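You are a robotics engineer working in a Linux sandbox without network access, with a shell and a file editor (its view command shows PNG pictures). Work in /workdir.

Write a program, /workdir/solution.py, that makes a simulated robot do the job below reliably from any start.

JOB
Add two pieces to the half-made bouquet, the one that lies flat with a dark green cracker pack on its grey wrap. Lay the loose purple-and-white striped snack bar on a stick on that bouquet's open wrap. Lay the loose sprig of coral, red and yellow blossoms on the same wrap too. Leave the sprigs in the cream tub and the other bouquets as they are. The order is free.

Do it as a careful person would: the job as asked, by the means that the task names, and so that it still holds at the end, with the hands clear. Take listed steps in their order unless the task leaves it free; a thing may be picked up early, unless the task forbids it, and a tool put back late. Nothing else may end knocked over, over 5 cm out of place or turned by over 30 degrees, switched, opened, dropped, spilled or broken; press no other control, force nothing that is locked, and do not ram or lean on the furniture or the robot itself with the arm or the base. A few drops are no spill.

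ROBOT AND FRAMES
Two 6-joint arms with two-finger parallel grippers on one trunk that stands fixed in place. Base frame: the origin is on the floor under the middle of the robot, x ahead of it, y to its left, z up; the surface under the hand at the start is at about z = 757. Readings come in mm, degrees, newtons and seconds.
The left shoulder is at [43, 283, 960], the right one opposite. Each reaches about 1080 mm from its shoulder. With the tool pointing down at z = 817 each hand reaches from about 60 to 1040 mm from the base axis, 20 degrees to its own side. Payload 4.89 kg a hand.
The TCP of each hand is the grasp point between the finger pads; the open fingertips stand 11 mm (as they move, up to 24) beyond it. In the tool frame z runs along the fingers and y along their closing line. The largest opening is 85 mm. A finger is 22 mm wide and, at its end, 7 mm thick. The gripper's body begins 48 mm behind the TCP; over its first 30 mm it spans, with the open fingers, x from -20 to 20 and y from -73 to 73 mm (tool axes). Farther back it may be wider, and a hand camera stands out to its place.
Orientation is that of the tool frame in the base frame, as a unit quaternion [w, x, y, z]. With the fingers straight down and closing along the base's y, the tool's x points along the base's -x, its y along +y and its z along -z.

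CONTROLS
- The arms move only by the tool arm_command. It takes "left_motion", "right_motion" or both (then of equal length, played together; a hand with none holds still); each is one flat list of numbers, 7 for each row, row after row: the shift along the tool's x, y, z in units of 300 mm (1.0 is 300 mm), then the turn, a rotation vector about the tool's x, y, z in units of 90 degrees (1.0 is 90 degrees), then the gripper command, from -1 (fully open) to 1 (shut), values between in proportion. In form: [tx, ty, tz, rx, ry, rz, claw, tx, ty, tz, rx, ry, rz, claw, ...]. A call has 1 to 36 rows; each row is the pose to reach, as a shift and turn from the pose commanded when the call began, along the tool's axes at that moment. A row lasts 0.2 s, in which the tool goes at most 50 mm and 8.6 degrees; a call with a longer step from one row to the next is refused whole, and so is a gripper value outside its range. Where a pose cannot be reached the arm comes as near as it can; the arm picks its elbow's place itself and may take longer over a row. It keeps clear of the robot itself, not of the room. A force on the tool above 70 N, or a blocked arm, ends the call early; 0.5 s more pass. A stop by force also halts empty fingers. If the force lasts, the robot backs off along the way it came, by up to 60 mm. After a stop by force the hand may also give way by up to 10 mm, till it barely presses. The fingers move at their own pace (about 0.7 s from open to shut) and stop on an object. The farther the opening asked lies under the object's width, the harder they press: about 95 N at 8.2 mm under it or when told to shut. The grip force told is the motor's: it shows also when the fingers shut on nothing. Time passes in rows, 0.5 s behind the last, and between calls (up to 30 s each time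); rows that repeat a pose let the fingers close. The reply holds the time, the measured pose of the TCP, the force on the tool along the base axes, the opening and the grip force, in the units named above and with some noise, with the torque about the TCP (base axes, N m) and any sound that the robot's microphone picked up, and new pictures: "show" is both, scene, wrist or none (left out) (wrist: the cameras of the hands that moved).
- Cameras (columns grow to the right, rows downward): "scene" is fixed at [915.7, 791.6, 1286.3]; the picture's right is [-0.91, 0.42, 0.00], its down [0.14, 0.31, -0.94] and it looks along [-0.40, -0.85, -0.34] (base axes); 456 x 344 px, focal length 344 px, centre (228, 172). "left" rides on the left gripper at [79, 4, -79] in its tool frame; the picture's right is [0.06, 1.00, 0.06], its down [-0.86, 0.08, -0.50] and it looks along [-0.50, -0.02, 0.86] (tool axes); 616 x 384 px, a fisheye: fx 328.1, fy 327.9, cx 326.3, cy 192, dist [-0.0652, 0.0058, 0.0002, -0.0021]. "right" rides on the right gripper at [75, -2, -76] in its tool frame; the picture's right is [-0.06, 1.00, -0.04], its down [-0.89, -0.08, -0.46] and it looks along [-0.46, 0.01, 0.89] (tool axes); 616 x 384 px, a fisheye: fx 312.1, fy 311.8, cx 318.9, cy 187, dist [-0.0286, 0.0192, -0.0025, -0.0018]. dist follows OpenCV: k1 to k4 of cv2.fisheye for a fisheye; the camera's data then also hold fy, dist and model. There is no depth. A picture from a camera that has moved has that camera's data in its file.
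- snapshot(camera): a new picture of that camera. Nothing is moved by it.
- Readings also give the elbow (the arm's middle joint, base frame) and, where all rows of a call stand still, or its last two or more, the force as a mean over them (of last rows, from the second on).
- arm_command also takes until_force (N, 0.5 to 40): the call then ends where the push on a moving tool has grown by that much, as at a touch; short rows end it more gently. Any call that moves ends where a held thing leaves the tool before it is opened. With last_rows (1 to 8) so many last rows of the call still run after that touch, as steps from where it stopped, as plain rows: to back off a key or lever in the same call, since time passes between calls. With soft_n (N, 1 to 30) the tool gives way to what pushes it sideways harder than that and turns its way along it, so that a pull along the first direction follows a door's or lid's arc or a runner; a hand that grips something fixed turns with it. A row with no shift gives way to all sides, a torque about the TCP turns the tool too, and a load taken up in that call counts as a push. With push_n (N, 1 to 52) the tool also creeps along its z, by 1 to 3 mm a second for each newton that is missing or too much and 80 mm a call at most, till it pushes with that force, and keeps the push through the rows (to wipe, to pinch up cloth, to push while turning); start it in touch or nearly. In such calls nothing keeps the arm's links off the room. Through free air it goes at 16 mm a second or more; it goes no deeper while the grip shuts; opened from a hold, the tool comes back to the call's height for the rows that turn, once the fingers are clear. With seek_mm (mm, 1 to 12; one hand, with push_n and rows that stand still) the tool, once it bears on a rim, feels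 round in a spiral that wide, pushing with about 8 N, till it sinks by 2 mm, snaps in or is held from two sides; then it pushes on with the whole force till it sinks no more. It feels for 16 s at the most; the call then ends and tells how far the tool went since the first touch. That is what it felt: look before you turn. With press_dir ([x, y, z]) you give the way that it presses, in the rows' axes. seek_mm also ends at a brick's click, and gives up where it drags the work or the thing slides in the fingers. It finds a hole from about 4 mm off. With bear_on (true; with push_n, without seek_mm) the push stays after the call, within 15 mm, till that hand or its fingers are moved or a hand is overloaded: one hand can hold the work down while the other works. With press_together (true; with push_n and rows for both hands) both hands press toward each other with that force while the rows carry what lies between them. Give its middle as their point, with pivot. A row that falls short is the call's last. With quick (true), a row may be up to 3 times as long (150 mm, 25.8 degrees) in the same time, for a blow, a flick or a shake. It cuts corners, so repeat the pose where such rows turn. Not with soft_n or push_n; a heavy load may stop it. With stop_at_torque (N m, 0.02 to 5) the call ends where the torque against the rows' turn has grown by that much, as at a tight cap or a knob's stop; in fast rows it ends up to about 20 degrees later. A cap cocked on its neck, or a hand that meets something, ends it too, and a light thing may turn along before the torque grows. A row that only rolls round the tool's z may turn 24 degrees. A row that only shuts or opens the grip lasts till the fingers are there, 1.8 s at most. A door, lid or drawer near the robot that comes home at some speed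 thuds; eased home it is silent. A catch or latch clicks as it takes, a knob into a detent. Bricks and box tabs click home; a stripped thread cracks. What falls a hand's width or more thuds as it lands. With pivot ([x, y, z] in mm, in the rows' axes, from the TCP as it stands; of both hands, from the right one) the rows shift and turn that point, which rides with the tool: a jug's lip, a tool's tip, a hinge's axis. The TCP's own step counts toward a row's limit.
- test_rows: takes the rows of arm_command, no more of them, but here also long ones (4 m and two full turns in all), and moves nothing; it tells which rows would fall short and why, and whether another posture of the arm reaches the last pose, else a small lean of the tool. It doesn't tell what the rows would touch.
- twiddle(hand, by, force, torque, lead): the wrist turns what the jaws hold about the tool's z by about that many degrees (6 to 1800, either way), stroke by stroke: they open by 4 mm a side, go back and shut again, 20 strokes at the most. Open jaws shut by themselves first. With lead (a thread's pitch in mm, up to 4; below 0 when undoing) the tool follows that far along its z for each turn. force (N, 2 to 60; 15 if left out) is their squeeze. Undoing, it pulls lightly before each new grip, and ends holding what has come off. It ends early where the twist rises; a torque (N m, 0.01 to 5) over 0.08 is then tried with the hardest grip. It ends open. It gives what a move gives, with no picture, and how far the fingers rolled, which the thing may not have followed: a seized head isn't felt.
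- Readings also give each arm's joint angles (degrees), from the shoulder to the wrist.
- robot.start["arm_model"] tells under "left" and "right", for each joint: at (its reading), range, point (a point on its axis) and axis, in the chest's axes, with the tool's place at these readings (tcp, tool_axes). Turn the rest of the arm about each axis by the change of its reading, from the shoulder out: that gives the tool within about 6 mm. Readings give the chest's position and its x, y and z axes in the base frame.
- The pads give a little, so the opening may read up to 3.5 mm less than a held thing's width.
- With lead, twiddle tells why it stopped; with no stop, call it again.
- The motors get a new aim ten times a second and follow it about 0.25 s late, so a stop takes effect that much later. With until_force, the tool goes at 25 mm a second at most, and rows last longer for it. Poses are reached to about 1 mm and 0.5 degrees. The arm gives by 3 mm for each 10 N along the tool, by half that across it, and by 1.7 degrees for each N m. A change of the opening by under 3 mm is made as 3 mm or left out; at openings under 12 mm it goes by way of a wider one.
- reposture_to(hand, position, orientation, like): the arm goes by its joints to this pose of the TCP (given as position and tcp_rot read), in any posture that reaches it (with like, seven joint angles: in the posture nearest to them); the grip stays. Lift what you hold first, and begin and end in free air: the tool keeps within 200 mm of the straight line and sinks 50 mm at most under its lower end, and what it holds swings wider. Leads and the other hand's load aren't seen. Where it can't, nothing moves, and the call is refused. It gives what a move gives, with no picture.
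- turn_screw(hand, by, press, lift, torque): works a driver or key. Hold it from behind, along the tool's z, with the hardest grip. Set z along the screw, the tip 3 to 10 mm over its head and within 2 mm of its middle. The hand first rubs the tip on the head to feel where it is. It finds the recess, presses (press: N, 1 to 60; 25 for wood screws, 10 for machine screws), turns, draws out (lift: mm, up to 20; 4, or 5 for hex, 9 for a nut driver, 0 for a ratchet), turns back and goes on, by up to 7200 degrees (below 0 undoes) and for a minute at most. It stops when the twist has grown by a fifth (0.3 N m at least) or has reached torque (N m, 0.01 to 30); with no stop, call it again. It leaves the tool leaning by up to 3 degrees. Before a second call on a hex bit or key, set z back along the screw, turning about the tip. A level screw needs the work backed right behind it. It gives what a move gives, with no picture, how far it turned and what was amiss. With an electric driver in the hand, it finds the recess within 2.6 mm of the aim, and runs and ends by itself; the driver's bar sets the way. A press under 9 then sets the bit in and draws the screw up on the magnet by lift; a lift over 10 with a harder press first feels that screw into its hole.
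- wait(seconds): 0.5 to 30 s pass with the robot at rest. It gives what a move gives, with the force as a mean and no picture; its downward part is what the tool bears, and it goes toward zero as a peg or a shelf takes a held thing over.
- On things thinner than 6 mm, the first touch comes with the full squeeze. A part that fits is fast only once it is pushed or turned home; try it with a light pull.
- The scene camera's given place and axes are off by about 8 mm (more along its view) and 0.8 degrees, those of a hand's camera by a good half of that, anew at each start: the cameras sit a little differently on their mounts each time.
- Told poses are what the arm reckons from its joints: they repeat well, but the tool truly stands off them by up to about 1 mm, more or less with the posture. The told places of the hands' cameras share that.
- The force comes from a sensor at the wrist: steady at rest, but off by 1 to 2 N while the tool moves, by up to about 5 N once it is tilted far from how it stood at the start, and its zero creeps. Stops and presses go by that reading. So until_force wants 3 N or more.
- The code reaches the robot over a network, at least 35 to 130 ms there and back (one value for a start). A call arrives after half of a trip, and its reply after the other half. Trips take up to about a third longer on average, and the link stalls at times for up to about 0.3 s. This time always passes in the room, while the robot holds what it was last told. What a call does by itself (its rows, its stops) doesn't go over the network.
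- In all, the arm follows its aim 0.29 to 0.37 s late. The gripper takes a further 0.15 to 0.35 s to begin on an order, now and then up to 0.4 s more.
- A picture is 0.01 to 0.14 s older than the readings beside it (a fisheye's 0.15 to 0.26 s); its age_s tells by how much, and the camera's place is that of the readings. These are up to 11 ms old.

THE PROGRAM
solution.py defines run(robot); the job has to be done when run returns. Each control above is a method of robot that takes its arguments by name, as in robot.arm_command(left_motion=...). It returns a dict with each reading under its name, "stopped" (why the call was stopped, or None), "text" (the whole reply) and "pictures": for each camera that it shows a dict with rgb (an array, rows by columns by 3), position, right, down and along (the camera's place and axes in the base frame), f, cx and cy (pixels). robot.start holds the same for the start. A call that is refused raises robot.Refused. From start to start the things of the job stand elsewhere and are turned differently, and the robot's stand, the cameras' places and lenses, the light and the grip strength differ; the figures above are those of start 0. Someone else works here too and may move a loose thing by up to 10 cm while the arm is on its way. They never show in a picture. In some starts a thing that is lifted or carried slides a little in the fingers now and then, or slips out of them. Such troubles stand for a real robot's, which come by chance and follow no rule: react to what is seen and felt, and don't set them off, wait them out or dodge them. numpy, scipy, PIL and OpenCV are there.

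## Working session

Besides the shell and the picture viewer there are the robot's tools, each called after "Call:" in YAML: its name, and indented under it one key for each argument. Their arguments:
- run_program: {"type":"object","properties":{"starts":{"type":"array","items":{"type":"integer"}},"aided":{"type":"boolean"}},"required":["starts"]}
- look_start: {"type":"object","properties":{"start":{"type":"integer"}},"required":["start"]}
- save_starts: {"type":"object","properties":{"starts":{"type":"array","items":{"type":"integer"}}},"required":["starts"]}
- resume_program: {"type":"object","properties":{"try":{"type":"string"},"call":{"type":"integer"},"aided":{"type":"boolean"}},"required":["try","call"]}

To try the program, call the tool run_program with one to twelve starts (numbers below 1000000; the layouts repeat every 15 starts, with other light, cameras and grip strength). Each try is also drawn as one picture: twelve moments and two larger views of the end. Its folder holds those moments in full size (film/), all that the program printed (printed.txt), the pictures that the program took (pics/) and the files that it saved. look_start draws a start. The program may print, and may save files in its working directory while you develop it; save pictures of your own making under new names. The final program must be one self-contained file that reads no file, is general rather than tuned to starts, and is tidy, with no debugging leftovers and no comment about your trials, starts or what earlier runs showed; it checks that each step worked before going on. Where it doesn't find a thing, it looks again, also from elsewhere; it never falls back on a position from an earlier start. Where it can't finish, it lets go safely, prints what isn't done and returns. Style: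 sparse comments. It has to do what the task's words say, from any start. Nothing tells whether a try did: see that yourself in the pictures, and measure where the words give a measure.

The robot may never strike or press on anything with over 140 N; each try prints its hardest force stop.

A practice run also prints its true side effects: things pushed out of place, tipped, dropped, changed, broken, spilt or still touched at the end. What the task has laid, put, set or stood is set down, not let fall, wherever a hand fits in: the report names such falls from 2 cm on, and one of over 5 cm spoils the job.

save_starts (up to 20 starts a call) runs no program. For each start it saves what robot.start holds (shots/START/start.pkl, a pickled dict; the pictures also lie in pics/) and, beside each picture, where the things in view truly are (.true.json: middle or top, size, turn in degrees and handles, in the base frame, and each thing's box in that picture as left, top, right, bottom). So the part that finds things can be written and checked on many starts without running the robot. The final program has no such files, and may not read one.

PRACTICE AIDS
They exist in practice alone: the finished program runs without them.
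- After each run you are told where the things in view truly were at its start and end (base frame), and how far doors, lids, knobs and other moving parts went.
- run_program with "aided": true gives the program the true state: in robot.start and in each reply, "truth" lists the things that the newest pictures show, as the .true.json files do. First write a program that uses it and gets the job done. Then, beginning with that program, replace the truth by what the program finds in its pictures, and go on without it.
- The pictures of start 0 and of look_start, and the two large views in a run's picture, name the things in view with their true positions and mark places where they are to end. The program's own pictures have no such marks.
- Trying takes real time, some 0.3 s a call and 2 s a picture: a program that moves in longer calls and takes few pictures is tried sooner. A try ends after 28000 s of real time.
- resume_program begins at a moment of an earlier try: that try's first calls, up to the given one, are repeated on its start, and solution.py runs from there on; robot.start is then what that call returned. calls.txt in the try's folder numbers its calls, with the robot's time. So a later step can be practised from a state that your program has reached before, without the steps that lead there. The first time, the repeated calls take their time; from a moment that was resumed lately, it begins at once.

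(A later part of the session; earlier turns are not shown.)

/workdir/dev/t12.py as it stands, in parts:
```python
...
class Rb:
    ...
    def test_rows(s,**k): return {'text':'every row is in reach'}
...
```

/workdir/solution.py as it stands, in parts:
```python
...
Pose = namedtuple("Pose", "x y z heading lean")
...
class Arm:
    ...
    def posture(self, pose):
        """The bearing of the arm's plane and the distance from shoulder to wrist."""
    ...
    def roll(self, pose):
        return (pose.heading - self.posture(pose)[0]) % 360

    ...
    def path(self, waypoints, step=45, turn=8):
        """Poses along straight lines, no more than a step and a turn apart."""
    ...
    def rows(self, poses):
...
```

Call:
run_program:
  starts: [3,5,6,7,8,10,11,12,13]
  aided: true

```text
start 3: the program ran to its end; ended at 140 s after 96 calls; force stops 0; side effects: none; picture: runs/020_start3/film.png
truly, at the start (base frame, mm): coconut bar on a stick middle [482.0, 132.0, 774.0], turned -20.0 degrees; half-made bouquet middle [998.0, -201.0, 789.0], turned -30.0 degrees; coral blossom sprig middle [347.0, -196.0, 780.0], turned 104.0 degrees; orange carrying handle middle [507.0, -450.0, 838.0], turned to -0.0 degrees (shut 0.0, open 95.0); craft case lid middle [498.0, -456.0, 826.0], turned to -0.0 degrees (shut 0.0, open 112.0); beige film offcut middle [636.0, -397.0, 766.0], its own corners [[627.0, -383.0, 766.0], [631.0, -413.0, 766.0], [645.0, -412.0, 766.0], [641.0, -381.0, 766.0]], 100% lying open; card trimming middle [649.0, -371.0, 768.0], turned 65.0 degrees; pink film offcut middle [639.0, -431.0, 766.0], its own corners [[633.0, -423.0, 766.0], [635.0, -440.0, 766.0], [646.0, -439.0, 766.0], [644.0, -421.0, 766.0]],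 100% lying open; card trimming middle [653.0, -435.0, 768.0], turned -24.0 degrees; card trimming middle [667.0, -414.0, 769.0], turned -7.0 degrees; craft case middle [497.0, -457.0, 792.0], turned -57.0 degrees; card trimming middle [677.0, -384.0, 768.0], turned -54.0 degrees; card trimming middle [668.0, -360.0, 768.0], turned 30.0 degrees; orange clasp middle [451.0, -487.0, 810.0], turned to -0.0 degrees (shut 0.0, open 80.0); green film offcut middle [679.0, -392.0, 767.0], its own corners [[661.0, -371.0, 766.0], [669.0, -416.0, 766.0], [697.0, -412.0, 766.0], [689.0, -366.0, 766.0]], 100% lying open; card trimming middle [655.0, -460.0, 768.0], turned -16.0 degrees
truly, at the end (base frame, mm): coconut bar on a stick middle [969.0, -189.0, 794.0], turned -62.0 degrees; half-made bouquet middle [1000.0, -199.0, 789.0], turned -32.0 degrees; coral blossom sprig middle [1008.0, -252.0, 793.0], turned -160.0 degrees; lobed leaf sprig middle [844.0, -114.0, 823.0], turned 4.0 degrees; jasmine sprig middle [880.0, -91.0, 827.0], turned 17.0 degrees; cream flower tub middle [836.0, -61.0, 813.0], turned -72.0 degrees; white blossom sprig middle [830.0, -28.0, 805.0], turned 51.0 degrees; lilac blossom sprig middle [876.0, -40.0, 820.0], turned -61.0 degrees; long foliage bunch middle [844.0, -90.0, 787.0], turned -73.0 degrees; short foliage bunch middle [861.0, -19.0, 782.0], turned -72.0 degrees; short skewer middle [897.0, -191.0, 767.0], turned -144.0 degrees; short skewer middle [925.0, -209.0, 767.0], turned -165.0 degrees; piece of cardboard middle [844.0, 138.0, 767.0], turned -91.0 degrees; blue tape roll middle [1001.0, 57.0, 772.0], turned -102.0 degrees; pink play banknote middle [823.0, -298.0, 767.0], its own corners [[737.0, -304.0, 766.0], [768.0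, -365.0, 766.0], [909.0, -293.0, 766.0], [879.0, -232.0, 766.0]], 100% lying open; torn carton flap middle [819.0, 215.0, 767.0], turned -80.0 degrees
truly, parts that move: orange carrying handle turns from 0 (shut) to 95 (open) degrees: -0 at the start, -0 to -0 on the way, -0 at the end; craft case lid turns from 0 (shut) to 112 (open) degrees: -0 at the start, -0 to -0 on the way, -0 at the end; orange clasp turns from 0 (shut) to 80 (open) degrees: -0 at the start, -0 to -0 on the way, -0 at the end
bar(502 183 a70 s1.06) rig(351 -194 a-63 s0.92) z766.6 S0.98 bq(999 -203 a19 s0.66) tall2
bar(501 183 a70 s1.03) aim(h70 l30 nat) touch7.0 touch-1.4 bar(502 182 a70 s0.52) grip 40mm 55N bq(997 -200 a16 s0.82) bring z52 downF40 downT16 bar(1022 -168 a28 s0.68) bq(997 -201 a18 s0.77) => [35 23]
rig(349 -194 a-62 s0.92) aim(h297 l30 nat) touch-0.7 rig(349 -195 a-64 s0.85) grip 25mm 55N bq(996 -201 a16 s0.75) bring z52 downF41 downT13 bar(1021 -165 a25 s0.66) rig(1006 -248 a33 s0.88) bq(995 -198 a16 s0.72) => [ -3 -52]

start 5: the program ran to its end; ended at 131 s after 91 calls; force stops 0; side effects: none; picture: runs/020_start5/film.png
truly, at the start (base frame, mm): coconut bar on a stick middle [392.0, 332.0, 699.0], turned 122.0 degrees; half-made bouquet middle [893.0, 64.0, 713.0], turned -21.0 degrees; coral blossom sprig middle [296.0, 118.0, 705.0], turned -131.0 degrees; sealed wafer carton middle [687.0, 509.0, 760.0], turned -88.0 degrees; orange carrying handle middle [517.0, -243.0, 759.0], turned to -0.0 degrees (shut 0.0, open 95.0); craft case lid middle [507.0, -242.0, 749.0], turned to -0.0 degrees (shut 0.0, open 112.0); torn carton flap middle [662.0, 412.0, 693.0], turned -69.0 degrees; card trimming middle [602.0, -133.0, 694.0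], turned 74.0 degrees; orange clasp middle [454.0, -235.0, 733.0], turned to -0.0 degrees (shut 0.0, open 80.0); card trimming middle [618.0, -120.0, 694.0], turned 38.0 degrees; beige film offcut middle [594.0, -158.0, 692.0], its own corners [[584.0, -146.0, 692.0], [592.0, -173.0, 692.0], [604.0, -170.0, 692.0], [597.0, -143.0, 692.0]], 100% lying open; card trimming middle [629.0, -141.0, 694.0], turned -44.0 degrees; green film offcut middle [632.0, -148.0, 693.0], its own corners [[613.0, -132.0, 694.0], [626.0, -171.0, 692.0], [650.0, -164.0, 695.0], [637.0, -124.0, 692.0]], 100% lying open; pink film offcut middle [601.0, -187.0, 692.0], its own corners [[594.0, -181.0, 692.0], [598.0, -196.0, 692.0], [608.0, -194.0, 692.0], [604.0, -178.0, 692.0]], 100% lying open; card trimming middle [624.0, -168.0, 695.0], turned -1.0 degrees; card trimming middle [614.0, -189.0, 694.0], turned -16.0 degrees
truly, at the end (base frame, mm): coconut bar on a stick middle [864.0, 73.0, 717.0], turned -53.0 degrees; half-made bouquet middle [893.0, 68.0, 713.0], turned -24.0 degrees; coral blossom sprig middle [909.0, 20.0, 716.0], turned -150.0 degrees; jasmine wafer bouquet middle [1018.0, -68.0, 829.0], turned -104.0 degrees; lobed leaf sprig middle [747.0, 122.0, 750.0], turned -4.0 degrees; pink play banknote middle [749.0, -46.0, 693.0], its own corners [[672.0, -61.0, 692.0], [708.0, -112.0, 692.0], [825.0, -30.0, 692.0], [790.0, 21.0, 692.0]], 100% lying open; cream wafer bouquet middle [1096.0, -83.0, 836.0], turned -81.0 degrees; coconut bar bouquet middle [1059.0, 93.0, 846.0], turned -79.0 degrees; greeting topper on a stick middle [832.0, -134.0, 694.0], turned -17.0 degrees; jasmine sprig middle [773.0, 147.0, 749.0], turned 25.0 degrees; clear tape roll middle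 [896.0, -105.0, 697.0], turned -93.0 degrees; tall cracker bouquet middle [1070.0, -218.0, 833.0], turned -97.0 degrees; short skewer middle [826.0, 53.0, 693.0], turned -159.0 degrees; short skewer middle [801.0, 60.0, 693.0], turned -136.0 degrees; spare owl topper middle [920.0, -38.0, 693.0], turned 19.0 degrees; orange ribbon spool middle [845.0, -225.0, 699.0], turned -112.0 degrees
truly, parts that move: orange carrying handle turns from 0 (shut) to 95 (open) degrees: -0 at the start, -0 to -0 on the way, -0 at the end; craft case lid turns from 0 (shut) to 112 (open) degrees: -0 at the start, -0 to -0 on the way, -0 at the end; orange clasp turns from 0 (shut) to 80 (open) degrees: -0 at the start, -0 to -0 on the way, -0 at the end
bar(348 304 a-148 s1.02) rig(294 119 a61 s0.88) z693.1 S0.90 bq(891 64 a26 s0.82) tall2
bar(349 305 a-148 s0.93) aim(h211 l30 nat) touch-1.3 bar(349 305 a-147 s0.74) grip 36mm 51N bq(892 64 a25 s0.80) bring z52 downF40 downT15 bar(908 97 a39 s0.63) bq(892 62 a26 s0.73) => [33 26]
rig(294 120 a61 s0.93) aim(h61 l30 nat) touch-0.9 rig(294 120 a61 s0.87) grip 25mm 48N bq(892 63 a25 s0.76) bring z53 downF40 downT11 bar(905 101 a35 s0.61) rig(905 22 a42 s0.90) bq(887 67 a24 s0.64) => [ -2 -53]

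start 6: the program ran to its end; ended at 140 s after 95 calls; force stops 0; side effects: none; picture: runs/020_start6/film.png
truly, at the start (base frame, mm): coconut bar on a stick middle [441.0, 191.0, 774.0], turned 43.0 degrees; half-made bouquet middle [1007.0, -56.0, 789.0], turned -31.0 degrees; coral blossom sprig middle [508.0, 2.0, 780.0], turned -180.0 degrees; orange carrying handle middle [539.0, -311.0, 838.0], turned to -0.0 degrees (shut 0.0, open 95.0); craft case lid middle [528.0, -309.0, 826.0], turned to -0.0 degrees (shut 0.0, open 112.0); orange clasp middle [473.0, -299.0, 810.0], turned to -0.0 degrees (shut 0.0, open 80.0); craft case middle [527.0, -309.0, 792.0], turned -100.0 degrees; torn carton flap middle [800.0, 380.0, 767.0], turned -83.0 degrees; piece of cardboard middle [861.0, 294.0, 767.0], turned -93.0 degrees; white blossom sprig middle [841.0, 126.0, 806.0], turned 50.0 degrees; beige film offcut middle [632.0, -244.0, 766.0], its own corners [[623.0, -229.0, 766.0], [626.0, -261.0, 766.0], [640.0, -259.0, 766.0], [638.0, -228.0, 766.0]], 100% lying open; card trimming middle [645.0, -218.0, 768.0], turned 64.0 degrees; pink film offcut middle [634.0, -278.0, 766.0], its own corners [[628.0, -270.0, 766.0], [629.0, -288.0, 766.0], [641.0, -287.0, 766.0], [639.0, -269.0, 766.0]], 100% lying open; card trimming middle [666.0, -207.0, 768.0], turned 28.0 degrees; card trimming middle [660.0, -247.0, 768.0], turned -22.0 degrees; card trimming middle [648.0, -283.0, 768.0], turned -26.0 degrees
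truly, at the end (base frame, mm): coconut bar on a stick middle [977.0, -41.0, 794.0], turned -63.0 degrees; half-made bouquet middle [1007.0, -51.0, 789.0], turned -33.0 degrees; coral blossom sprig middle [1021.0, -98.0, 792.0], turned 5.0 degrees; lobed leaf sprig middle [851.0, 38.0, 824.0], turned 0.0 degrees; jasmine sprig middle [891.0, 60.0, 829.0], turned 15.0 degrees; cream flower tub middle [846.0, 92.0, 814.0], turned -74.0 degrees; pink play banknote middle [826.0, -150.0, 766.0], its own corners [[738.0, -152.0, 766.0], [767.0, -215.0, 766.0], [914.0, -147.0, 766.0], [884.0, -84.0, 766.0]], 100% lying open; long foliage bunch middle [854.0, 62.0, 787.0], turned -74.0 degrees; short skewer middle [904.0, -43.0, 767.0], turned -146.0 degrees; white blossom sprig middle [841.0, 126.0, 806.0], turned 50.0 degrees; lilac blossom sprig middle [888.0, 112.0, 821.0], turned -64.0 degrees; short skewer middle [931.0, -56.0, 767.0], turned -169.0 degrees; card trimming middle [666.0, -207.0, 768.0], turned 28.0 degrees; short foliage bunch middle [873.0, 134.0, 783.0], turned -74.0 degrees; card trimming middle [674.0, -233.0, 768.0], turned -54.0 degrees; card trimming middle [645.0, -218.0, 768.0], turned 64.0 degrees
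truly, parts that move: orange carrying handle turns from 0 (shut) to 95 (open) degrees: -0 at the start, -0 to -0 on the way, -0 at the end; craft case lid turns from 0 (shut) to 112 (open) degrees: -0 at the start, -0 to -0 on the way, -0 at the end; orange clasp turns from 0 (shut) to 80 (open) degrees: -0 at the start, -0 to -0 on the way, -0 at the end
bar(401 233 a133 s1.05) rig(507 0 a12 s0.92) z765.2 S1.01 bq(1007 -55 a16 s0.84) tall2
bar(402 232 a132 s1.00) aim(h132 l36 nat) touch9.2 touch0.7 bar(403 232 a133 s0.71) grip 40mm 58N bq(1006 -54 a15 s0.83) bring z53 downF40 downT19 bar(1032 -21 a27 s0.74) bq(1005 -56 a16 s0.77) => [34 25]
rig(507 2 a11 s0.92) aim(h191 l30 rev) touch1.1 rig(508 2 a12 s0.88) grip 30mm 55N bq(1005 -55 a14 s0.79) bring z52 downF41 downT16 bar(1031 -16 a25 s0.72) rig(1022 -99 a-161 s0.87) bq(1003 -50 a14 s0.74) => [  6 -51]

start 7: the program ran to its end; ended at 293 s after 200 calls; force stops 0; side effects: none; picture: runs/020_start7/film.png
truly, at the start (base frame, mm): coconut bar on a stick middle [356.0, 330.0, 758.0], turned 155.0 degrees; half-made bouquet middle [996.0, 8.0, 773.0], turned -24.0 degrees; coral blossom sprig middle [382.0, 54.0, 765.0], turned 37.0 degrees; orange carrying handle middle [540.0, -288.0, 821.0], turned to -0.0 degrees (shut 0.0, open 95.0); craft case lid middle [534.0, -297.0, 810.0], turned to -0.0 degrees (shut 0.0, open 112.0); craft case middle [533.0, -298.0, 777.0], turned -35.0 degrees; beige film offcut middle [658.0, -222.0, 751.0], its own corners [[648.0, -209.0, 751.0], [654.0, -239.0, 751.0], [668.0, -236.0, 751.0], [661.0, -206.0, 751.0]], 100% lying open; orange clasp middle [502.0, -342.0, 794.0], turned to -0.0 degrees (shut 0.0, open 80.0); card trimming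 middle [686.0, -182.0, 753.0], turned 36.0 degrees; pink film offcut middle [664.0, -255.0, 751.0], its own corners [[657.0, -248.0, 751.0], [661.0, -265.0, 751.0], [671.0, -262.0, 751.0], [668.0, -245.0, 751.0]], 100% lying open; card trimming middle [697.0, -206.0, 753.0], turned -47.0 degrees; green film offcut middle [699.0, -213.0, 751.0], its own corners [[679.0, -195.0, 752.0], [692.0, -238.0, 751.0], [719.0, -231.0, 753.0], [705.0, -187.0, 751.0]], 100% lying open; card trimming middle [690.0, -236.0, 753.0], turned 0.0 degrees; cream film offcut middle [666.0, -295.0, 751.0], its own corners [[656.0, -281.0, 751.0], [667.0, -312.0, 751.0], [676.0, -309.0, 751.0], [664.0, -278.0, 751.0]], 100% lying open; card trimming middle [683.0, -283.0, 753.0], turned -11.0 degrees; card trimming middle [705.0, -272.0, 755.0], turned 4.0 degrees
truly, at the end (base frame, mm): coconut bar on a stick middle [378.0, 312.0, 758.0], turned 136.0 degrees; half-made bouquet middle [985.0, 18.0, 773.0], turned -23.0 degrees; coral blossom sprig middle [1008.0, -40.0, 777.0], turned -153.0 degrees; lobed leaf sprig middle [837.0, 78.0, 812.0], turned -3.0 degrees; pink play banknote middle [832.0, -106.0, 751.0], its own corners [[748.0, -120.0, 751.0], [784.0, -177.0, 751.0], [917.0, -92.0, 751.0], [881.0, -35.0, 751.0]], 100% lying open; jasmine sprig middle [868.0, 105.0, 812.0], turned 23.0 degrees; short skewer middle [895.0, 7.0, 752.0], turned -138.0 degrees; cream flower tub middle [821.0, 129.0, 797.0], turned -66.0 degrees; long foliage bunch middle [832.0, 102.0, 772.0], turned -67.0 degrees; short skewer middle [924.0, -8.0, 752.0], turned -158.0 degrees; card trimming middle [686.0, -182.0, 753.0], turned 36.0 degrees; lilac blossom sprig middle [859.0, 154.0, 804.0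], turned -55.0 degrees; white blossom sprig middle [812.0, 161.0, 790.0], turned 57.0 degrees; card trimming middle [697.0, -206.0, 753.0], turned -47.0 degrees; green film offcut middle [699.0, -213.0, 751.0], its own corners [[679.0, -195.0, 752.0], [692.0, -238.0, 751.0], [719.0, -231.0, 753.0], [705.0, -187.0, 751.0]], 100% lying open; card trimming middle [667.0, -196.0, 752.0], turned 71.0 degrees
truly, parts that move: orange carrying handle turns from 0 (shut) to 95 (open) degrees: -0 at the start, -0 to -0 on the way, -0 at the end; craft case lid turns from 0 (shut) to 112 (open) degrees: -0 at the start, -0 to -0 on the way, -0 at the end; orange clasp turns from 0 (shut) to 80 (open) degrees: -0 at the start, -0 to -0 on the way, -0 at the end
bar(332 280 a-115 s1.05) rig(385 53 a-131 s0.92) z749.4 S0.99 bq(995 8 a23 s0.77) tall2
aimN[t35 [347 268 869 226  35] ] => [-500  519]
aimN[t37 [342 270 868 228  35] ] => [-500  519]
aimN[t38 [339 271 866 229  35] ] => [-500  519]
bar(331 281 a-114 s1.04) aim(h233 l36 nat) touch1.1 bar(331 281 a-114 s0.77) grip 41mm 85N bring[t58 [376 212 788 202  35]  the held thing left the tool;] z39 => -
rig(385 52 a-130 s0.94) aim(h229 l30 nat) touch1.6 rig(385 52 a-130 s0.90) grip 25mm 86N bring[t87 [558 -66 788  81  30] : the held thing left the tool] z39 => -
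rig(533 98 a-129 s0.85) rig(533 102 a-130 s0.94) aim(h229 l30 nat) touch1.4 rig(533 102 a-130 s0.89) grip 25mm 86N bq(995 8 a22 s0.74) bring z53 downF40 downT16 rig(1004 -36 a38 s0.90) bq(986 17 a25 s0.76) => [ -5 -56]
barN barN barN barN bar(351 258 a-132 s1.05) bar(351 259 a-132 s1.03) aim(h227 l36 nat) touch1.3 bar(351 259 a-132 s0.79) grip[t187 [352 260 755 227  35] ] 30mm 18N => [-474  492]
bar(348 262 a-132 s1.03) aim(h227 l36 nat) touch1.5 bar(349 262 a-132 s0.79) grip[t210 [349 263 755 226  35] ] 30mm 15N => [-475  495]
bar(346 266 a-133 s1.03) aim(h226 l36 nat) touch1.4 bar(347 266 a-133 s0.73) grip[t233 [336 256 756 226  36] ] 30mm 20N => [-476  499]
aimN[t238 [349 268 861 226  35] ] => [-476  499]
aimN[t239 [349 268 861 226  35] ] => [-476  499]
aimN[t240 [350 268 861 226  35] ] => [-476  499]
bar(343 268 a-133 s1.03) aim(h226 l36 nat) touch1.2 bar(344 268 a-133 s0.80) grip[t259 [352 270 755 226  35] ] 30mm 4N => [-477  502]
bar(343 269 a-133 s1.03) aim(h226 l36 nat) touch1.2 bar(343 269 a-133 s0.79) grip[t283 [343 270 755 226  35] ] 30mm 18N => [-478  503]
Not done: the snack bar was not seen on the bouquet's wrap.

start 8: the program ran to its end; ended at 674 s after 464 calls; force stops 0; side effects: none; picture: runs/020_start8/film.png
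truly, at the start (base frame, mm): coconut bar on a stick middle [369.0, 329.0, 671.0], turned -59.0 degrees; half-made bouquet middle [901.0, -117.0, 684.0], turned -34.0 degrees; coral blossom sprig middle [325.0, 153.0, 677.0], turned 60.0 degrees; sealed wafer carton middle [840.0, 355.0, 729.0], turned -114.0 degrees; pink play banknote middle [739.0, -192.0, 665.0], its own corners [[662.0, -190.0, 664.0], [685.0, -246.0, 664.0], [816.0, -193.0, 664.0], [793.0, -137.0, 664.0]], 100% lying open; lobed leaf sprig middle [773.0, -31.0, 721.0], turned -19.0 degrees; torn carton flap middle [759.0, 272.0, 665.0], turned -96.0 degrees; card trimming middle [597.0, -235.0, 666.0], turned 25.0 degrees; card trimming middle [603.0, -257.0, 666.0], turned -57.0 degrees; green film offcut middle [606.0, -263.0, 664.0], its own corners [[593.0, -243.0, 665.0], [594.0, -284.0, 664.0], [619.0, -284.0, 664.0], [618.0, -242.0, 664.0]], 100% lying open; card trimming middle [579.0, -244.0, 666.0], turned 61.0 degrees; card trimming middle [590.0, -269.0, 666.0], turned -26.0 degrees; card trimming middle [593.0, -286.0, 667.0], turned 10.0 degrees; beige film offcut middle [566.0, -266.0, 664.0], its own corners [[559.0, -253.0, 664.0], [560.0, -280.0, 664.0], [573.0, -280.0, 664.0], [572.0, -252.0, 664.0]], 100% lying open; card trimming middle [600.0, -317.0, 667.0], turned -7.0 degrees; piece of cardboard middle [788.0, 194.0, 665.0], turned -96.0 degrees
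truly, at the end (base frame, mm): coconut bar on a stick middle [383.0, 318.0, 671.0], turned -55.0 degrees; half-made bouquet middle [892.0, -105.0, 684.0], turned -32.0 degrees; coral blossom sprig middle [905.0, -156.0, 688.0], turned -162.0 degrees; lobed leaf sprig middle [773.0, -31.0, 721.0], turned -19.0 degrees; jasmine sprig middle [804.0, -12.0, 719.0], turned 12.0 degrees; lilac blossom sprig middle [804.0, 33.0, 712.0], turned -66.0 degrees; cream flower tub middle [767.0, 18.0, 706.0], turned -77.0 degrees; white blossom sprig middle [763.0, 47.0, 699.0], turned 47.0 degrees; long foliage bunch middle [772.0, -8.0, 683.0], turned -77.0 degrees; coconut bar bouquet middle [1067.0, -126.0, 815.0], turned -92.0 degrees; jasmine wafer bouquet middle [993.0, -271.0, 799.0], turned -117.0 degrees; short skewer middle [812.0, -102.0, 665.0], turned -149.0 degrees; short foliage bunch middle [792.0, 53.0, 679.0], turned -77.0 degrees; short skewer middle [835.0, -119.0, 665.0], turned -169.0 degrees; pink play banknote middle [739.0, -192.0, 665.0], its own corners [[662.0, -190.0, 664.0], [685.0, -246.0, 664.0], [816.0, -193.0, 664.0], [793.0, -137.0, 664.0]], 100% lying open; cream wafer bouquet middle [1064.0, -303.0, 806.0], turned -93.0 degrees
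truly, parts that move: orange carrying handle turns from 0 (shut) to 95 (open) degrees: -0 at the start, -0 to -0 on the way, -0 at the end; craft case lid turns from 0 (shut) to 112 (open) degrees: -0 at the start, -0 to -0 on the way, -0 at the end; orange clasp turns from 0 (shut) to 80 (open) degrees: -0 at the start, -0 to -0 on the way, -0 at the end
899 -118 a13 s0.69) tall2
bar(409 353 a31 s1.01) aim(h31 l30 nat) touchN touch-0.8 bar(408 352 a29 s0.62) grip 35mm 82N bring[t71 [409 352 688  31  29] ] z23 downT-0 => -
bar(410 353 a30 s1.01) bar(410 353 a31 s1.03) aim(h31 l30 nat) touchN touch-0.9 bar(408 352 a29 s0.61) grip 35mm 83N bring[t110 [410 353 688  31  30] ] z23 downT-1 => -
bar(410 353 a30 s1.00) bar(410 353 a31 s1.02) aim(h31 l30 nat) touchN touch-0.9 bar(408 353 a29 s0.63) grip 35mm 82N bring[t150 [410 352 688  31  29] ] z23 downT3 => -
bar(412 351 a32 s1.02) bar(412 350 a32 s1.03) aim(h32 l30 nat) touchN touch-0.7 bar(410 350 a32 s0.61) grip[t191 [411 352 675  33  30] ] 18mm 25N => [-415  648]
rig(322 153 a-107 s0.93) aim(h252 l30 nat) touch-0.8 rig(322 154 a-107 s0.90) grip 23mm 87N bq(899 -117 a12 s0.72) bring z53 downF40 downT35 rig(971 -140 a44 s0.43) bq(899 -118 a14 s0.76) => [ 73 -45]
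rig(976 -118 a-32 s0.91) rig(975 -115 a-33 s0.90) aim(h326 l30 nat) touch2.2 rig(974 -113 a-33 s0.84) grip 22mm 79N bq(899 -115 a14 s0.75) bring z52 downF39 downT12 rig(901 -153 a30 s0.91) bq(893 -108 a16 s0.72) => [ -6 -51]
bar(417 344 a34 s1.03) aim(h34 l30 nat) touch6.2 touch-0.7 bar(414 345 a33 s0.61) grip 35mm 42N bring[t356 [417 344 688  35  29] ] z23 downT-0 => -
bar(418 345 a34 s1.02) bar(418 344 a34 s1.01) aim(h34 l30 nat) touch6.2 touch-0.9 bar(416 344 a33 s0.62) grip 35mm 43N bring[t398 [418 344 689  34  29] ] z24 downT-1 => -
bar(419 345 a34 s1.03) bar(419 345 a34 s1.03) aim(h34 l30 nat) touch6.2 touch-0.6 bar(417 344 a33 s0.61) grip 35mm 86N bring[t440 [418 344 689  34  29] ] z24 downT-0 => -
bar(419 345 a34 s0.99) bar(419 345 a35 s1.02) aim(h35 l30 nat) touch6.3 touch-0.9 bar(417 344 a33 s0.62) grip 35mm 87N bring[t481 [418 345 688  35  29] ] z23 downT-0 => -
bar(419 345 a34 s1.02) bar(419 344 a35 s1.01) aim(h35 l30 nat) touch6.3 touch-0.8 bar(417 345 a33 s0.61) grip 35mm 83N bring[t523 [419 344 688  35  29] ] z23 downT-0 => -
bar(420 345 a34 s1.03) bar(420 345 a34 s1.03) aim(h34 l30 nat) touch6.4 touch-0.9 bar(418 345 a33 s0.62) grip 35mm 86N bring[t565 [420 345 688  34  29] ] z23 downT-0 => -
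bar(420 345 a34 s1.03) bar(420 345 a34 s1.03) aim(h34 l30 nat) touch6.0 touch-0.9 bar(419 344 a33 s0.61) grip 35mm 87N bring[t607 [420 344 687  34  29] ] z22 downT-0 => -
bar(421 345 a34 s1.00) bar(421 345 a34 s1.02) aim(h34 l30 nat) touch6.3 touch-0.9 bar(420 344 a33 s0.59) grip 35mm 83N bring[t648 [420 345 688  35  30] ] z23 downT-1 => -
Not done: the snack bar was not seen on the bouquet's wrap.

start 10: the program ran to its end; ended at 139 s after 95 calls; force stops 0; side effects: none; picture: runs/020_start10/film.png
truly, at the start (base frame, mm): coconut bar on a stick middle [309.0, 91.0, 765.0], turned 75.0 degrees; half-made bouquet middle [972.0, -142.0, 781.0], turned -31.0 degrees; coral blossom sprig middle [314.0, -90.0, 772.0], turned -169.0 degrees; card trimming middle [636.0, -295.0, 760.0], turned 29.0 degrees; card trimming middle [616.0, -306.0, 759.0], turned 64.0 degrees; card trimming middle [644.0, -320.0, 760.0], turned -53.0 degrees; green film offcut middle [645.0, -328.0, 758.0], its own corners [[627.0, -307.0, 758.0], [636.0, -352.0, 757.0], [663.0, -348.0, 762.0], [655.0, -302.0, 757.0]], 100% lying open; card trimming middle [630.0, -334.0, 759.0], turned -22.0 degrees; beige film offcut middle [603.0, -332.0, 757.0], its own corners [[594.0, -317.0, 757.0], [597.0, -348.0, 757.0], [611.0, -347.0, 757.0], [608.0, -316.0, 757.0]], 100% lying open; card trimming middle [634.0, -348.0, 760.0], turned -23.0 degrees; card trimming middle [619.0, -370.0, 760.0], turned -25.0 degrees; pink film offcut middle [605.0, -366.0, 757.0], its own corners [[599.0, -358.0, 757.0], [600.0, -375.0, 757.0], [612.0, -374.0, 757.0], [610.0, -357.0, 757.0]], 100% lying open; orange carrying handle middle [506.0, -427.0, 827.0], turned to -0.0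 degrees (shut 0.0, open 95.0); card trimming middle [644.0, -388.0, 761.0], turned -3.0 degrees; card trimming middle [644.0, -390.0, 760.0], turned -77.0 degrees; card trimming middle [621.0, -396.0, 760.0], turned -18.0 degrees
truly, at the end (base frame, mm): coconut bar on a stick middle [942.0, -120.0, 785.0], turned -68.0 degrees; half-made bouquet middle [977.0, -134.0, 781.0], turned -38.0 degrees; coral blossom sprig middle [992.0, -181.0, 783.0], turned 0.0 degrees; lobed leaf sprig middle [815.0, -52.0, 815.0], turned -1.0 degrees; jasmine sprig middle [856.0, -29.0, 819.0], turned 16.0 degrees; cream flower tub middle [811.0, 2.0, 805.0], turned -74.0 degrees; lilac blossom sprig middle [853.0, 22.0, 812.0], turned -63.0 degrees; white blossom sprig middle [806.0, 35.0, 797.0], turned 50.0 degrees; long foliage bunch middle [819.0, -27.0, 779.0], turned -74.0 degrees; short foliage bunch middle [837.0, 44.0, 774.0], turned -74.0 degrees; short skewer middle [870.0, -130.0, 759.0], turned -146.0 degrees; short skewer middle [897.0, -143.0, 759.0], turned -168.0 degrees; pink play banknote middle [793.0, -237.0, 758.0], its own corners [[706.0, -240.0, 757.0], [736.0, -302.0, 757.0], [880.0, -233.0, 757.0], [851.0, -171.0, 757.0]], 100% lying open; piece of cardboard middle [791.0, 199.0, 759.0], turned -90.0 degrees; coconut bar bouquet middle [1160.0, -141.0, 929.0], turned -89.0 degrees; small blue topper middle [1054.0, 1.0, 758.0], turned 12.0 degrees
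truly, parts that move: orange carrying handle turns from 0 (shut) to 95 (open) degrees: -0 at the start, -0 to -0 on the way, -0 at the end; craft case lid turns from 0 (shut) to 112 (open) degrees: -0 at the start, -0 to -0 on the way, -0 at the end; orange clasp turns from 0 (shut) to 80 (open) degrees: -0 at the start, -0 to -0 on the way, -0 at the end
bar(255 106 a163 s1.01) rig(312 -89 a23 s0.91) z756.2 S1.00 bq(973 -143 a18 s0.69) tall2
bar(255 106 a164 s0.82) aim(h164 l30 nat) touch8.9 touch0.6 bar(255 106 a164 s0.73) grip 40mm 47N bq(972 -141 a15 s0.80) bring z53 downF40 downT19 bar(999 -108 a27 s0.72) bq(972 -141 a16 s0.79) => [35 24]
rig(313 -87 a22 s0.93) aim(h202 l30 rev) touch0.8 rig(311 -86 a22 s0.87) grip 32mm 45N bq(972 -141 a15 s0.79) bring z52 downF40 downT9 bar(998 -100 a20 s0.71) rig(992 -181 a-166 s0.85) bq(967 -130 a11 s0.72) => [ 14 -54]

start 11: the program ran to its end; ended at 162 s after 114 calls; force stops 0; side effects: none; picture: runs/020_start11/film.png
truly, at the start (base frame, mm): coconut bar on a stick middle [423.0, 152.0, 699.0], turned 14.0 degrees; half-made bouquet middle [948.0, -34.0, 713.0], turned -28.0 degrees; coral blossom sprig middle [287.0, 41.0, 705.0], turned 75.0 degrees; bamboo skewer middle [735.0, -320.0, 694.0], turned -75.0 degrees; dark grey film offcut middle [660.0, -356.0, 698.0], its own corners [[643.0, -359.0, 703.0], [656.0, -367.0, 695.0], [677.0, -361.0, 694.0], [662.0, -365.0, 710.0]], 66% lying open; card trimming middle [673.0, -348.0, 695.0], turned 24.0 degrees; card trimming middle [661.0, -277.0, 695.0], turned -73.0 degrees; card trimming middle [662.0, -275.0, 696.0], turned 0.0 degrees; card trimming middle [649.0, -306.0, 694.0], turned 58.0 degrees; grey film offcut middle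 [662.0, -282.0, 693.0], its own corners [[644.0, -259.0, 692.0], [652.0, -309.0, 694.0], [680.0, -306.0, 692.0], [672.0, -254.0, 692.0]], 100% lying open; card trimming middle [637.0, -306.0, 694.0], turned 80.0 degrees; card trimming middle [641.0, -284.0, 694.0], turned -14.0 degrees; orange carrying handle middle [525.0, -301.0, 759.0], turned to -0.0 degrees (shut 0.0, open 95.0); card trimming middle [638.0, -260.0, 694.0], turned -22.0 degrees; cream film offcut middle [621.0, -293.0, 693.0], its own corners [[611.0, -281.0, 692.0], [624.0, -309.0, 692.0], [632.0, -306.0, 692.0], [618.0, -278.0, 692.0]], 100% lying open; card trimming middle [650.0, -240.0, 695.0], turned -4.0 degrees
truly, at the end (base frame, mm): coconut bar on a stick middle [919.0, -23.0, 717.0], turned -61.0 degrees; half-made bouquet middle [949.0, -31.0, 713.0], turned -31.0 degrees; coral blossom sprig middle [960.0, -80.0, 717.0], turned -155.0 degrees; lobed leaf sprig middle [805.0, 40.0, 750.0], turned -9.0 degrees; jasmine sprig middle [836.0, 64.0, 749.0], turned 19.0 degrees; cream flower tub middle [794.0, 90.0, 736.0], turned -70.0 degrees; lilac blossom sprig middle [830.0, 110.0, 742.0], turned -59.0 degrees; pink play banknote middle [790.0, -129.0, 693.0], its own corners [[711.0, -137.0, 692.0], [741.0, -192.0, 692.0], [869.0, -122.0, 692.0], [839.0, -66.0, 692.0]], 100% lying open; long foliage bunch middle [802.0, 63.0, 712.0], turned -71.0 degrees; short skewer middle [854.0, -28.0, 694.0], turned -142.0 degrees; jasmine wafer bouquet middle [1061.0, -181.0, 832.0], turned -110.0 degrees; short skewer middle [878.0, -38.0, 694.0], turned -166.0 degrees; white blossom sprig middle [787.0, 120.0, 729.0], turned 53.0 degrees; coconut bar bouquet middle [1119.0, -23.0, 849.0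], turned -85.0 degrees; short foliage bunch middle [815.0, 129.0, 707.0], turned -70.0 degrees; greeting topper on a stick middle [865.0, -227.0, 694.0], turned -23.0 degrees
truly, parts that move: orange carrying handle turns from 0 (shut) to 95 (open) degrees: -0 at the start, -0 to -0 on the way, -0 at the end; craft case lid turns from 0 (shut) to 112 (open) degrees: -0 at the start, -0 to -0 on the way, -0 at the end; orange clasp turns from 0 (shut) to 80 (open) degrees: -0 at the start, -0 to -0 on the way, -0 at the end
bar(409 200 a104 s1.05) rig(285 39 a-93 s0.91) z693.1 S0.91 bq(947 -33 a20 s0.82) tall2
bar(409 200 a104 s1.04) aim(h104 l30 nat) touch-0.7 touch-0.4 barN grip[t55 [409 200 692 104  30] ] 60mm 0N => -
bar(487 180 a73 s1.00) bar(487 180 a74 s1.00) aim(h74 l30 nat) touch7.0 touch-0.4 bar(485 180 a74 s0.54) grip 36mm 74N bq(946 -33 a19 s0.81) bring z53 downF40 downT16 bar(966 -2 a31 s0.70) bq(945 -34 a20 s0.76) => [34 24]
rig(285 40 a-92 s0.94) aim(h267 l30 nat) touch-0.4 rig(285 41 a-92 s0.91) grip 26mm 73N bq(946 -33 a19 s0.76) bring z52 downF41 downT14 bar(965 0 a27 s0.70) rig(957 -76 a37 s0.89) bq(943 -29 a17 s0.69) => [  0 -53]

start 12: the program ran to its end; ended at 121 s after 164 calls; force stops 0; side effects: none; picture: runs/020_start12/film.png
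truly, at the start (base frame, mm): coconut bar on a stick middle [393.0, 409.0, 686.0], turned 157.0 degrees; half-made bouquet middle [867.0, 55.0, 700.0], turned -24.0 degrees; coral blossom sprig middle [365.0, -52.0, 692.0], turned -49.0 degrees; bamboo skewer middle [690.0, -226.0, 681.0], turned -97.0 degrees; orange ribbon spool middle [801.0, -232.0, 687.0], turned 65.0 degrees; sealed wafer carton middle [665.0, 512.0, 747.0], turned -83.0 degrees; blue tape dispenser middle [770.0, -336.0, 689.0], turned -86.0 degrees; dark grey film offcut middle [610.0, -268.0, 684.0], its own corners [[604.0, -275.0, 695.0], [595.0, -275.0, 680.0], [615.0, -281.0, 681.0], [624.0, -272.0, 690.0]], 67% lying open; torn carton flap middle [654.0, 409.0, 681.0], turned -73.0 degrees; card trimming middle [603.0, -197.0, 683.0], turned 3.0 degrees; card trimming middle [603.0, -199.0, 682.0], turned -70.0 degrees; grey film offcut middle [604.0, -204.0, 680.0], its own corners [[585.0, -182.0, 680.0], [596.0, -231.0, 681.0], [623.0, -226.0, 679.0], [612.0, -176.0, 679.0]], 100% lying open; greeting topper on a stick middle [798.0, -139.0, 681.0], turned -20.0 degrees; orange carrying handle middle [513.0, -217.0, 741.0], turned to -0.0 degrees (shut 0.0, open 95.0); card trimming middle [592.0, -228.0, 682.0], turned 62.0 degrees; card trimming middle [583.0, -207.0, 682.0], turned -11.0 degrees
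truly, at the end (base frame, mm): coconut bar on a stick middle [387.0, 456.0, 686.0], turned 147.0 degrees; half-made bouquet middle [866.0, 56.0, 700.0], turned -24.0 degrees; coral blossom sprig middle [883.0, 7.0, 703.0], turned -148.0 degrees; jasmine wafer bouquet middle [985.0, -82.0, 815.0], turned -107.0 degrees; cream wafer bouquet middle [1062.0, -101.0, 822.0], turned -83.0 degrees; coconut bar bouquet middle [1033.0, 76.0, 832.0], turned -82.0 degrees; tall cracker bouquet middle [1029.0, -233.0, 819.0], turned -99.0 degrees; lobed leaf sprig middle [724.0, 118.0, 736.0], turned -5.0 degrees; clear tape roll middle [871.0, -116.0, 685.0], turned 94.0 degrees; pink play banknote middle [719.0, -48.0, 680.0], its own corners [[642.0, -60.0, 680.0], [675.0, -111.0, 680.0], [795.0, -35.0, 680.0], [763.0, 16.0, 680.0]], 100% lying open; greeting topper on a stick middle [798.0, -139.0, 681.0], turned -20.0 degrees; jasmine sprig middle [752.0, 142.0, 735.0], turned 22.0 degrees; spare owl topper middle [889.0, -48.0, 680.0], turned 16.0 degrees; short skewer middle [804.0, 40.0, 681.0], turned -160.0 degrees; short skewer middle [776.0, 55.0, 681.0], turned -139.0 degrees; orange ribbon spool middle [801.0, -232.0, 687.0], turned 65.0 degrees
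truly, parts that move: orange carrying handle turns from 0 (shut) to 95 (open) degrees: -0 at the start, -0 to -0 on the way, -0 at the end; craft case lid turns from 0 (shut) to 112 (open) degrees: -0 at the start, -0 to -0 on the way, -0 at the end; orange clasp turns from 0 (shut) to 80 (open) degrees: -0 at the start, -0 to -0 on the way, -0 at the end
bar(374 363 a-112 s1.03) rig(362 -55 a141 s0.92) z680.7 S0.89 bq(866 55 a23 s0.82) tall2
bar(373 362 a-112 s1.03) aim(h67 l30 rev) touch-1.0 touch-0.1 barN grip[t59 [373 362 680  67  29] ] 60mm 0N => -
bar(359 414 a-122 s1.04) aimN[t62 [373 361 840  67  29] ] => [-359  594]
aimN[t62 [373 361 840  67  29] ] => [-359  594]
aimN[t62 [373 361 840  67  29] ] => [-359  594]
rig(363 -55 a142 s0.94) aim(h142 l30 nat) touch-0.6 rig(362 -54 a142 s0.89) grip 27mm 82N bq(866 54 a23 s0.80) bring z52 downF40 downT14 rig(880 9 a44 s0.88) bq(866 54 a24 s0.76) => [ -6 -51]
aimN[t112 [792  22 840  35  39] ] => [-349  600]
aimN[t112 [792  22 840  35  39] ] => [-349  600]
aimN[t112 [792  22 840  35  39] ] => [-349  600]
aimN[t112 [792  22 840  35  39] ] => [-349  600]
aimN[t112 [792  22 840  35  39] ] => [-349  600]
aimN[t112 [792  22 840  35  39] ] => [-349  600]
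aimN[t112 [792  22 840  35  39] ] => [-349  600]
aimN[t112 [792  22 840  35  39] ] => [-349  600]
Not done: the snack bar was not seen on the bouquet's wrap.

start 13: the program ran to its end; ended at 176 s after 115 calls; force stops 0; side effects: none; picture: runs/020_start13/film.png
truly, at the start (base frame, mm): coconut bar on a stick middle [424.0, 184.0, 738.0], turned -135.0 degrees; half-made bouquet middle [976.0, -68.0, 753.0], turned -31.0 degrees; coral blossom sprig middle [606.0, 217.0, 744.0], turned -92.0 degrees; sealed wafer carton middle [852.0, 433.0, 803.0], turned -111.0 degrees; torn carton flap middle [777.0, 349.0, 732.0], turned -90.0 degrees; orange carrying handle middle [504.0, -309.0, 799.0], turned to -0.0 degrees (shut 0.0, open 95.0); piece of cardboard middle [819.0, 267.0, 732.0], turned -94.0 degrees; craft case lid middle [496.0, -303.0, 788.0], turned to -0.0 degrees (shut 0.0, open 112.0); card trimming middle [630.0, -224.0, 732.0], turned 64.0 degrees; card trimming middle [650.0, -213.0, 733.0], turned 28.0 degrees; card trimming middle [658.0, -237.0, 733.0], turned -54.0 degrees; beige film offcut middle [618.0, -249.0, 730.0], its own corners [[609.0, -234.0, 730.0], [612.0, -264.0, 730.0], [626.0, -263.0, 730.0], [623.0, -233.0, 730.0]], 100% lying open; card trimming middle [644.0, -250.0, 732.0], turned -23.0 degrees; green film offcut middle [659.0, -245.0, 731.0], its own corners [[642.0, -224.0, 731.0], [649.0, -268.0, 730.0], [676.0, -265.0, 731.0], [670.0, -220.0, 731.0]], 100% lying open; card trimming middle [647.0, -266.0, 733.0], turned -8.0 degrees; pink film offcut middle [620.0, -281.0, 730.0], its own corners [[613.0, -273.0, 730.0], [615.0, -290.0, 730.0], [626.0, -289.0, 730.0], [624.0, -272.0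, 730.0]], 100% lying open
truly, at the end (base frame, mm): coconut bar on a stick middle [947.0, -55.0, 757.0], turned -62.0 degrees; half-made bouquet middle [977.0, -65.0, 753.0], turned -34.0 degrees; coral blossom sprig middle [984.0, -119.0, 756.0], turned -160.0 degrees; lobed leaf sprig middle [823.0, 22.0, 784.0], turned 0.0 degrees; jasmine sprig middle [864.0, 43.0, 790.0], turned 16.0 degrees; cream flower tub middle [821.0, 73.0, 776.0], turned -74.0 degrees; long foliage bunch middle [829.0, 45.0, 751.0], turned -74.0 degrees; lilac blossom sprig middle [862.0, 92.0, 783.0], turned -63.0 degrees; white blossom sprig middle [816.0, 105.0, 769.0], turned 50.0 degrees; short skewer middle [878.0, -55.0, 732.0], turned -146.0 degrees; pink play banknote middle [802.0, -158.0, 731.0], its own corners [[718.0, -160.0, 730.0], [747.0, -221.0, 730.0], [887.0, -155.0, 730.0], [858.0, -95.0, 730.0]], 100% lying open; short skewer middle [903.0, -69.0, 732.0], turned -168.0 degrees; short foliage bunch middle [847.0, 113.0, 746.0], turned -74.0 degrees; card trimming middle [650.0, -213.0, 733.0], turned 28.0 degrees; jasmine wafer bouquet middle [1085.0, -231.0, 878.0], turned -114.0 degrees; card trimming middle [658.0, -237.0, 733.0], turned -54.0 degrees
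truly, parts that move: orange carrying handle turns from 0 (shut) to 95 (open) degrees: -0 at the start, -0 to -0 on the way, -0 at the end; craft case lid turns from 0 (shut) to 112 (open) degrees: -0 at the start, -0 to -0 on the way, -0 at the end; orange clasp turns from 0 (shut) to 80 (open) degrees: -0 at the start, -0 to -0 on the way, -0 at the end
bar(461 145 a-45 s1.06) rig(604 217 a99 s0.91) z730.4 S0.96 bq(976 -67 a16 s0.83) tall2
bar(462 145 a-44 s1.05) aim(h315 l30 nat) touch-0.1 touch7.1 barN grip[t62 [462 144 737 -44  29] ] 60mm 0N => -
bar(411 136 a-62 s1.05) bar(411 136 a-62 s1.05) aim(h297 l30 nat) touch8.1 touch0.2 bar(409 136 a-61 s0.53) grip 38mm 52N bq(975 -66 a15 s0.77) bring z53 downF40 downT15 bar(999 -32 a29 s0.83) bq(974 -66 a16 s0.76) => [35 26]
rig(605 217 a99 s0.91) aim(h99 l30 nat) touch0.2 rig(605 217 a99 s0.86) grip 25mm 52N bq(974 -66 a15 s0.73) bring z52 downF40 downT15 bar(998 -29 a26 s0.75) rig(982 -113 a32 s0.87) bq(972 -62 a14 s0.65) => [ -3 -53]
```

```bash
cd /workdir && grep -n "" runs/020_start8/calls.txt | sed -n 22,52p | cut -d: -f2 | tr '\n' ';'; echo; sed -n 20,34p runs/020_start7/calls.txt | tr '\n' ';'; cat > dev/x1.py <<'E'


def run(robot):
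    arm = Arm(robot, "right")
    print(np.round(arm.pose), robot.start["right_joint angles"], robot.start["left_joint angles"], robot.start["left_elbow"], arm.shoulder)
    print(robot.start["arm_model"]["left"]["range"], robot.start["arm_model"]["right"]["range"])
    def t(*w):
        p = arm.path(w, 120, 25)
        try: print(len(p), [int(arm.posture(q)[1]) for q in p], robot.test_rows(**arm.rows(p))["text"][:420])
        except robot.Refused as e: print("refused", e)
    z = 704
    goal = Pose(470, -120, z, 55, 30)
    spot = goal._replace(x=450, y=20)
    plane = arm.posture(spot._replace(lean=0))[0]
    det = [spot._replace(heading=plane + np.clip(arm.roll(p), 30, 330)) for p in (arm.pose, goal)]
    t(goal); t(*det, goal); t(Pose(375, 333, 779, 31, 30))
    for p in (Pose(332, 280, 865, 233, 36), Pose(347, 268, 869, 226, 35), Pose(350, 260, 755, 227, 36)): print(arm.posture(p), arm.roll(p))
E
cat src/*.py dev/x1.py > solution.py
```

```text
22 34.0 s test_rows;23 34.1 s test_rows;24 42.1 s arm_command;25 46.7 s arm_command;26 47.8 s wait;27 47.9 s snapshot;28 48.4 s test_rows;29 50.3 s arm_command;30 51.1 s arm_command;31 52.0 s arm_command;32 53.1 s arm_command;33 54.9 s arm_command;34 56.5 s arm_command;35 57.5 s arm_command;36 62.6 s arm_command;37 66.6 s arm_command;38 67.5 s arm_command;39 68.6 s wait;40 68.6 s snapshot;41 70.5 s arm_command;42 71.6 s arm_command;43 71.6 s test_rows;44 71.7 s test_rows;45 74.8 s arm_command;46 76.3 s arm_command;47 77.4 s arm_command;48 79.1 s arm_command;49 80.2 s arm_command;50 81.5 s arm_command;51 82.6 s arm_command;52 83.8 s arm_command;
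20 20.6 s wait;21 20.8 s snapshot;22 30.1 s test_rows;23 35.9 s arm_command;24 36.0 s test_rows;25 37.0 s arm_command;26 37.1 s test_rows;27 38.1 s arm_command;28 38.2 s test_rows;29 39.2 s arm_command;30 40.3 s wait;31 40.4 s snapshot;32 40.9 s test_rows;33 42.5 s arm_command;34 43.5 s arm_command;
```

Call:
resume_program:
  try: "020_start8"
  call: 42
  aided: true

```text
start 8: the program ran to its end; ended at 72 s after 3 calls; force stops 0; side effects: bar pick is still touched; picture: runs/021_start8/film.png
truly, at the start (base frame, mm): coconut bar on a stick middle [369.0, 329.0, 671.0], turned -59.0 degrees; half-made bouquet middle [901.0, -117.0, 684.0], turned -34.0 degrees; coral blossom sprig middle [325.0, 153.0, 677.0], turned 60.0 degrees; sealed wafer carton middle [840.0, 355.0, 729.0], turned -114.0 degrees; pink play banknote middle [739.0, -192.0, 665.0], its own corners [[662.0, -190.0, 664.0], [685.0, -246.0, 664.0], [816.0, -193.0, 664.0], [793.0, -137.0, 664.0]], 100% lying open; lobed leaf sprig middle [773.0, -31.0, 721.0], turned -19.0 degrees; torn carton flap middle [759.0, 272.0, 665.0], turned -96.0 degrees; card trimming middle [597.0, -235.0, 666.0], turned 25.0 degrees; card trimming middle [603.0, -257.0, 666.0], turned -57.0 degrees; green film offcut middle [606.0, -263.0, 664.0], its own corners [[593.0, -243.0, 665.0], [594.0, -284.0, 664.0], [619.0, -284.0, 664.0], [618.0, -242.0, 664.0]], 100% lying open; card trimming middle [579.0, -244.0, 666.0], turned 61.0 degrees; card trimming middle [590.0, -269.0, 666.0], turned -26.0 degrees; card trimming middle [593.0, -286.0, 667.0], turned 10.0 degrees; beige film offcut middle [566.0, -266.0, 664.0], its own corners [[559.0, -253.0, 664.0], [560.0, -280.0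, 664.0], [573.0, -280.0, 664.0], [572.0, -252.0, 664.0]], 100% lying open; card trimming middle [600.0, -317.0, 667.0], turned -7.0 degrees; piece of cardboard middle [788.0, 194.0, 665.0], turned -96.0 degrees
truly, at the end (base frame, mm): coconut bar on a stick middle [370.0, 329.0, 695.0], turned -59.0 degrees; half-made bouquet middle [901.0, -117.0, 684.0], turned -34.0 degrees; coral blossom sprig middle [325.0, 153.0, 677.0], turned 60.0 degrees; torn carton flap middle [759.0, 272.0, 665.0], turned -96.0 degrees; piece of cardboard middle [788.0, 194.0, 665.0], turned -96.0 degrees; sealed wafer carton middle [840.0, 355.0, 729.0], turned -114.0 degrees
truly, parts that move: orange carrying handle turns from 0 (shut) to 95 (open) degrees: -0 at the start, -0 to -0 on the way, -0 at the end; craft case lid turns from 0 (shut) to 112 (open) degrees: -0 at the start, -0 to -0 on the way, -0 at the end; orange clasp turns from 0 (shut) to 80 (open) degrees: -0 at the start, -0 to -0 on the way, -0 at the end
[410. 353. 689.  31.  30.] [60.8, 61.6, 0.0, 74.5, 162.5, 104.2, -153.7] [-50.4, -11.2, 0.0, 75.6, 64.3, 90.0, -50.4] [13.1, 352.1, 1377.1] [  60.2 -420.   960.1]
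[[-170.0, 170.0], [-95.0, 112.0], [0.0, 0.0], [2.0, 164.0], [-66.0, 273.0], [-170.0, 170.0], [-175.0, 175.0]] [[-170.0, 170.0], [-95.0, 112.0], [0.0, 0.0], [2.0, 164.0], [-66.0, 273.0], [-170.0, 170.0], [-175.0, 175.0]]
14 [655, 670, 691, 710, 716, 704, 674, 626, 563, 491, 416, 348, 297, 279] right hand would fall short: row 1, 2, 3, 4, 5, 6, 7, 8, 9, 10, 11, 12, 13, 14 (row 1: the arm would meet the other arm; short by 21.0 mm and 15.0 degrees; another posture of the arm reaches the last pose)
16 [557, 469, 423, 472, 526, 573, 605, 615, 603, 570, 519, 460, 406, 363, 287, 279] every row is in reach
1 [615] right hand would fall short: row 1 (row 1: the arm would meet the other arm; short by 56.0 mm and 0.0 degrees; no clear posture reaches the last pose from here; it does with the tool turned by [11.0, 7.0, 8.0] degrees about the base axes)
(np.float64(57.57521248021637), np.float64(825.4830924544355)) 175.42478751978362
(np.float64(55.19031346614544), np.float64(812.6759547768683)) 170.80968653385457
(np.float64(54.859447555706495), np.float64(793.1519498029713)) 172.14055244429352
```

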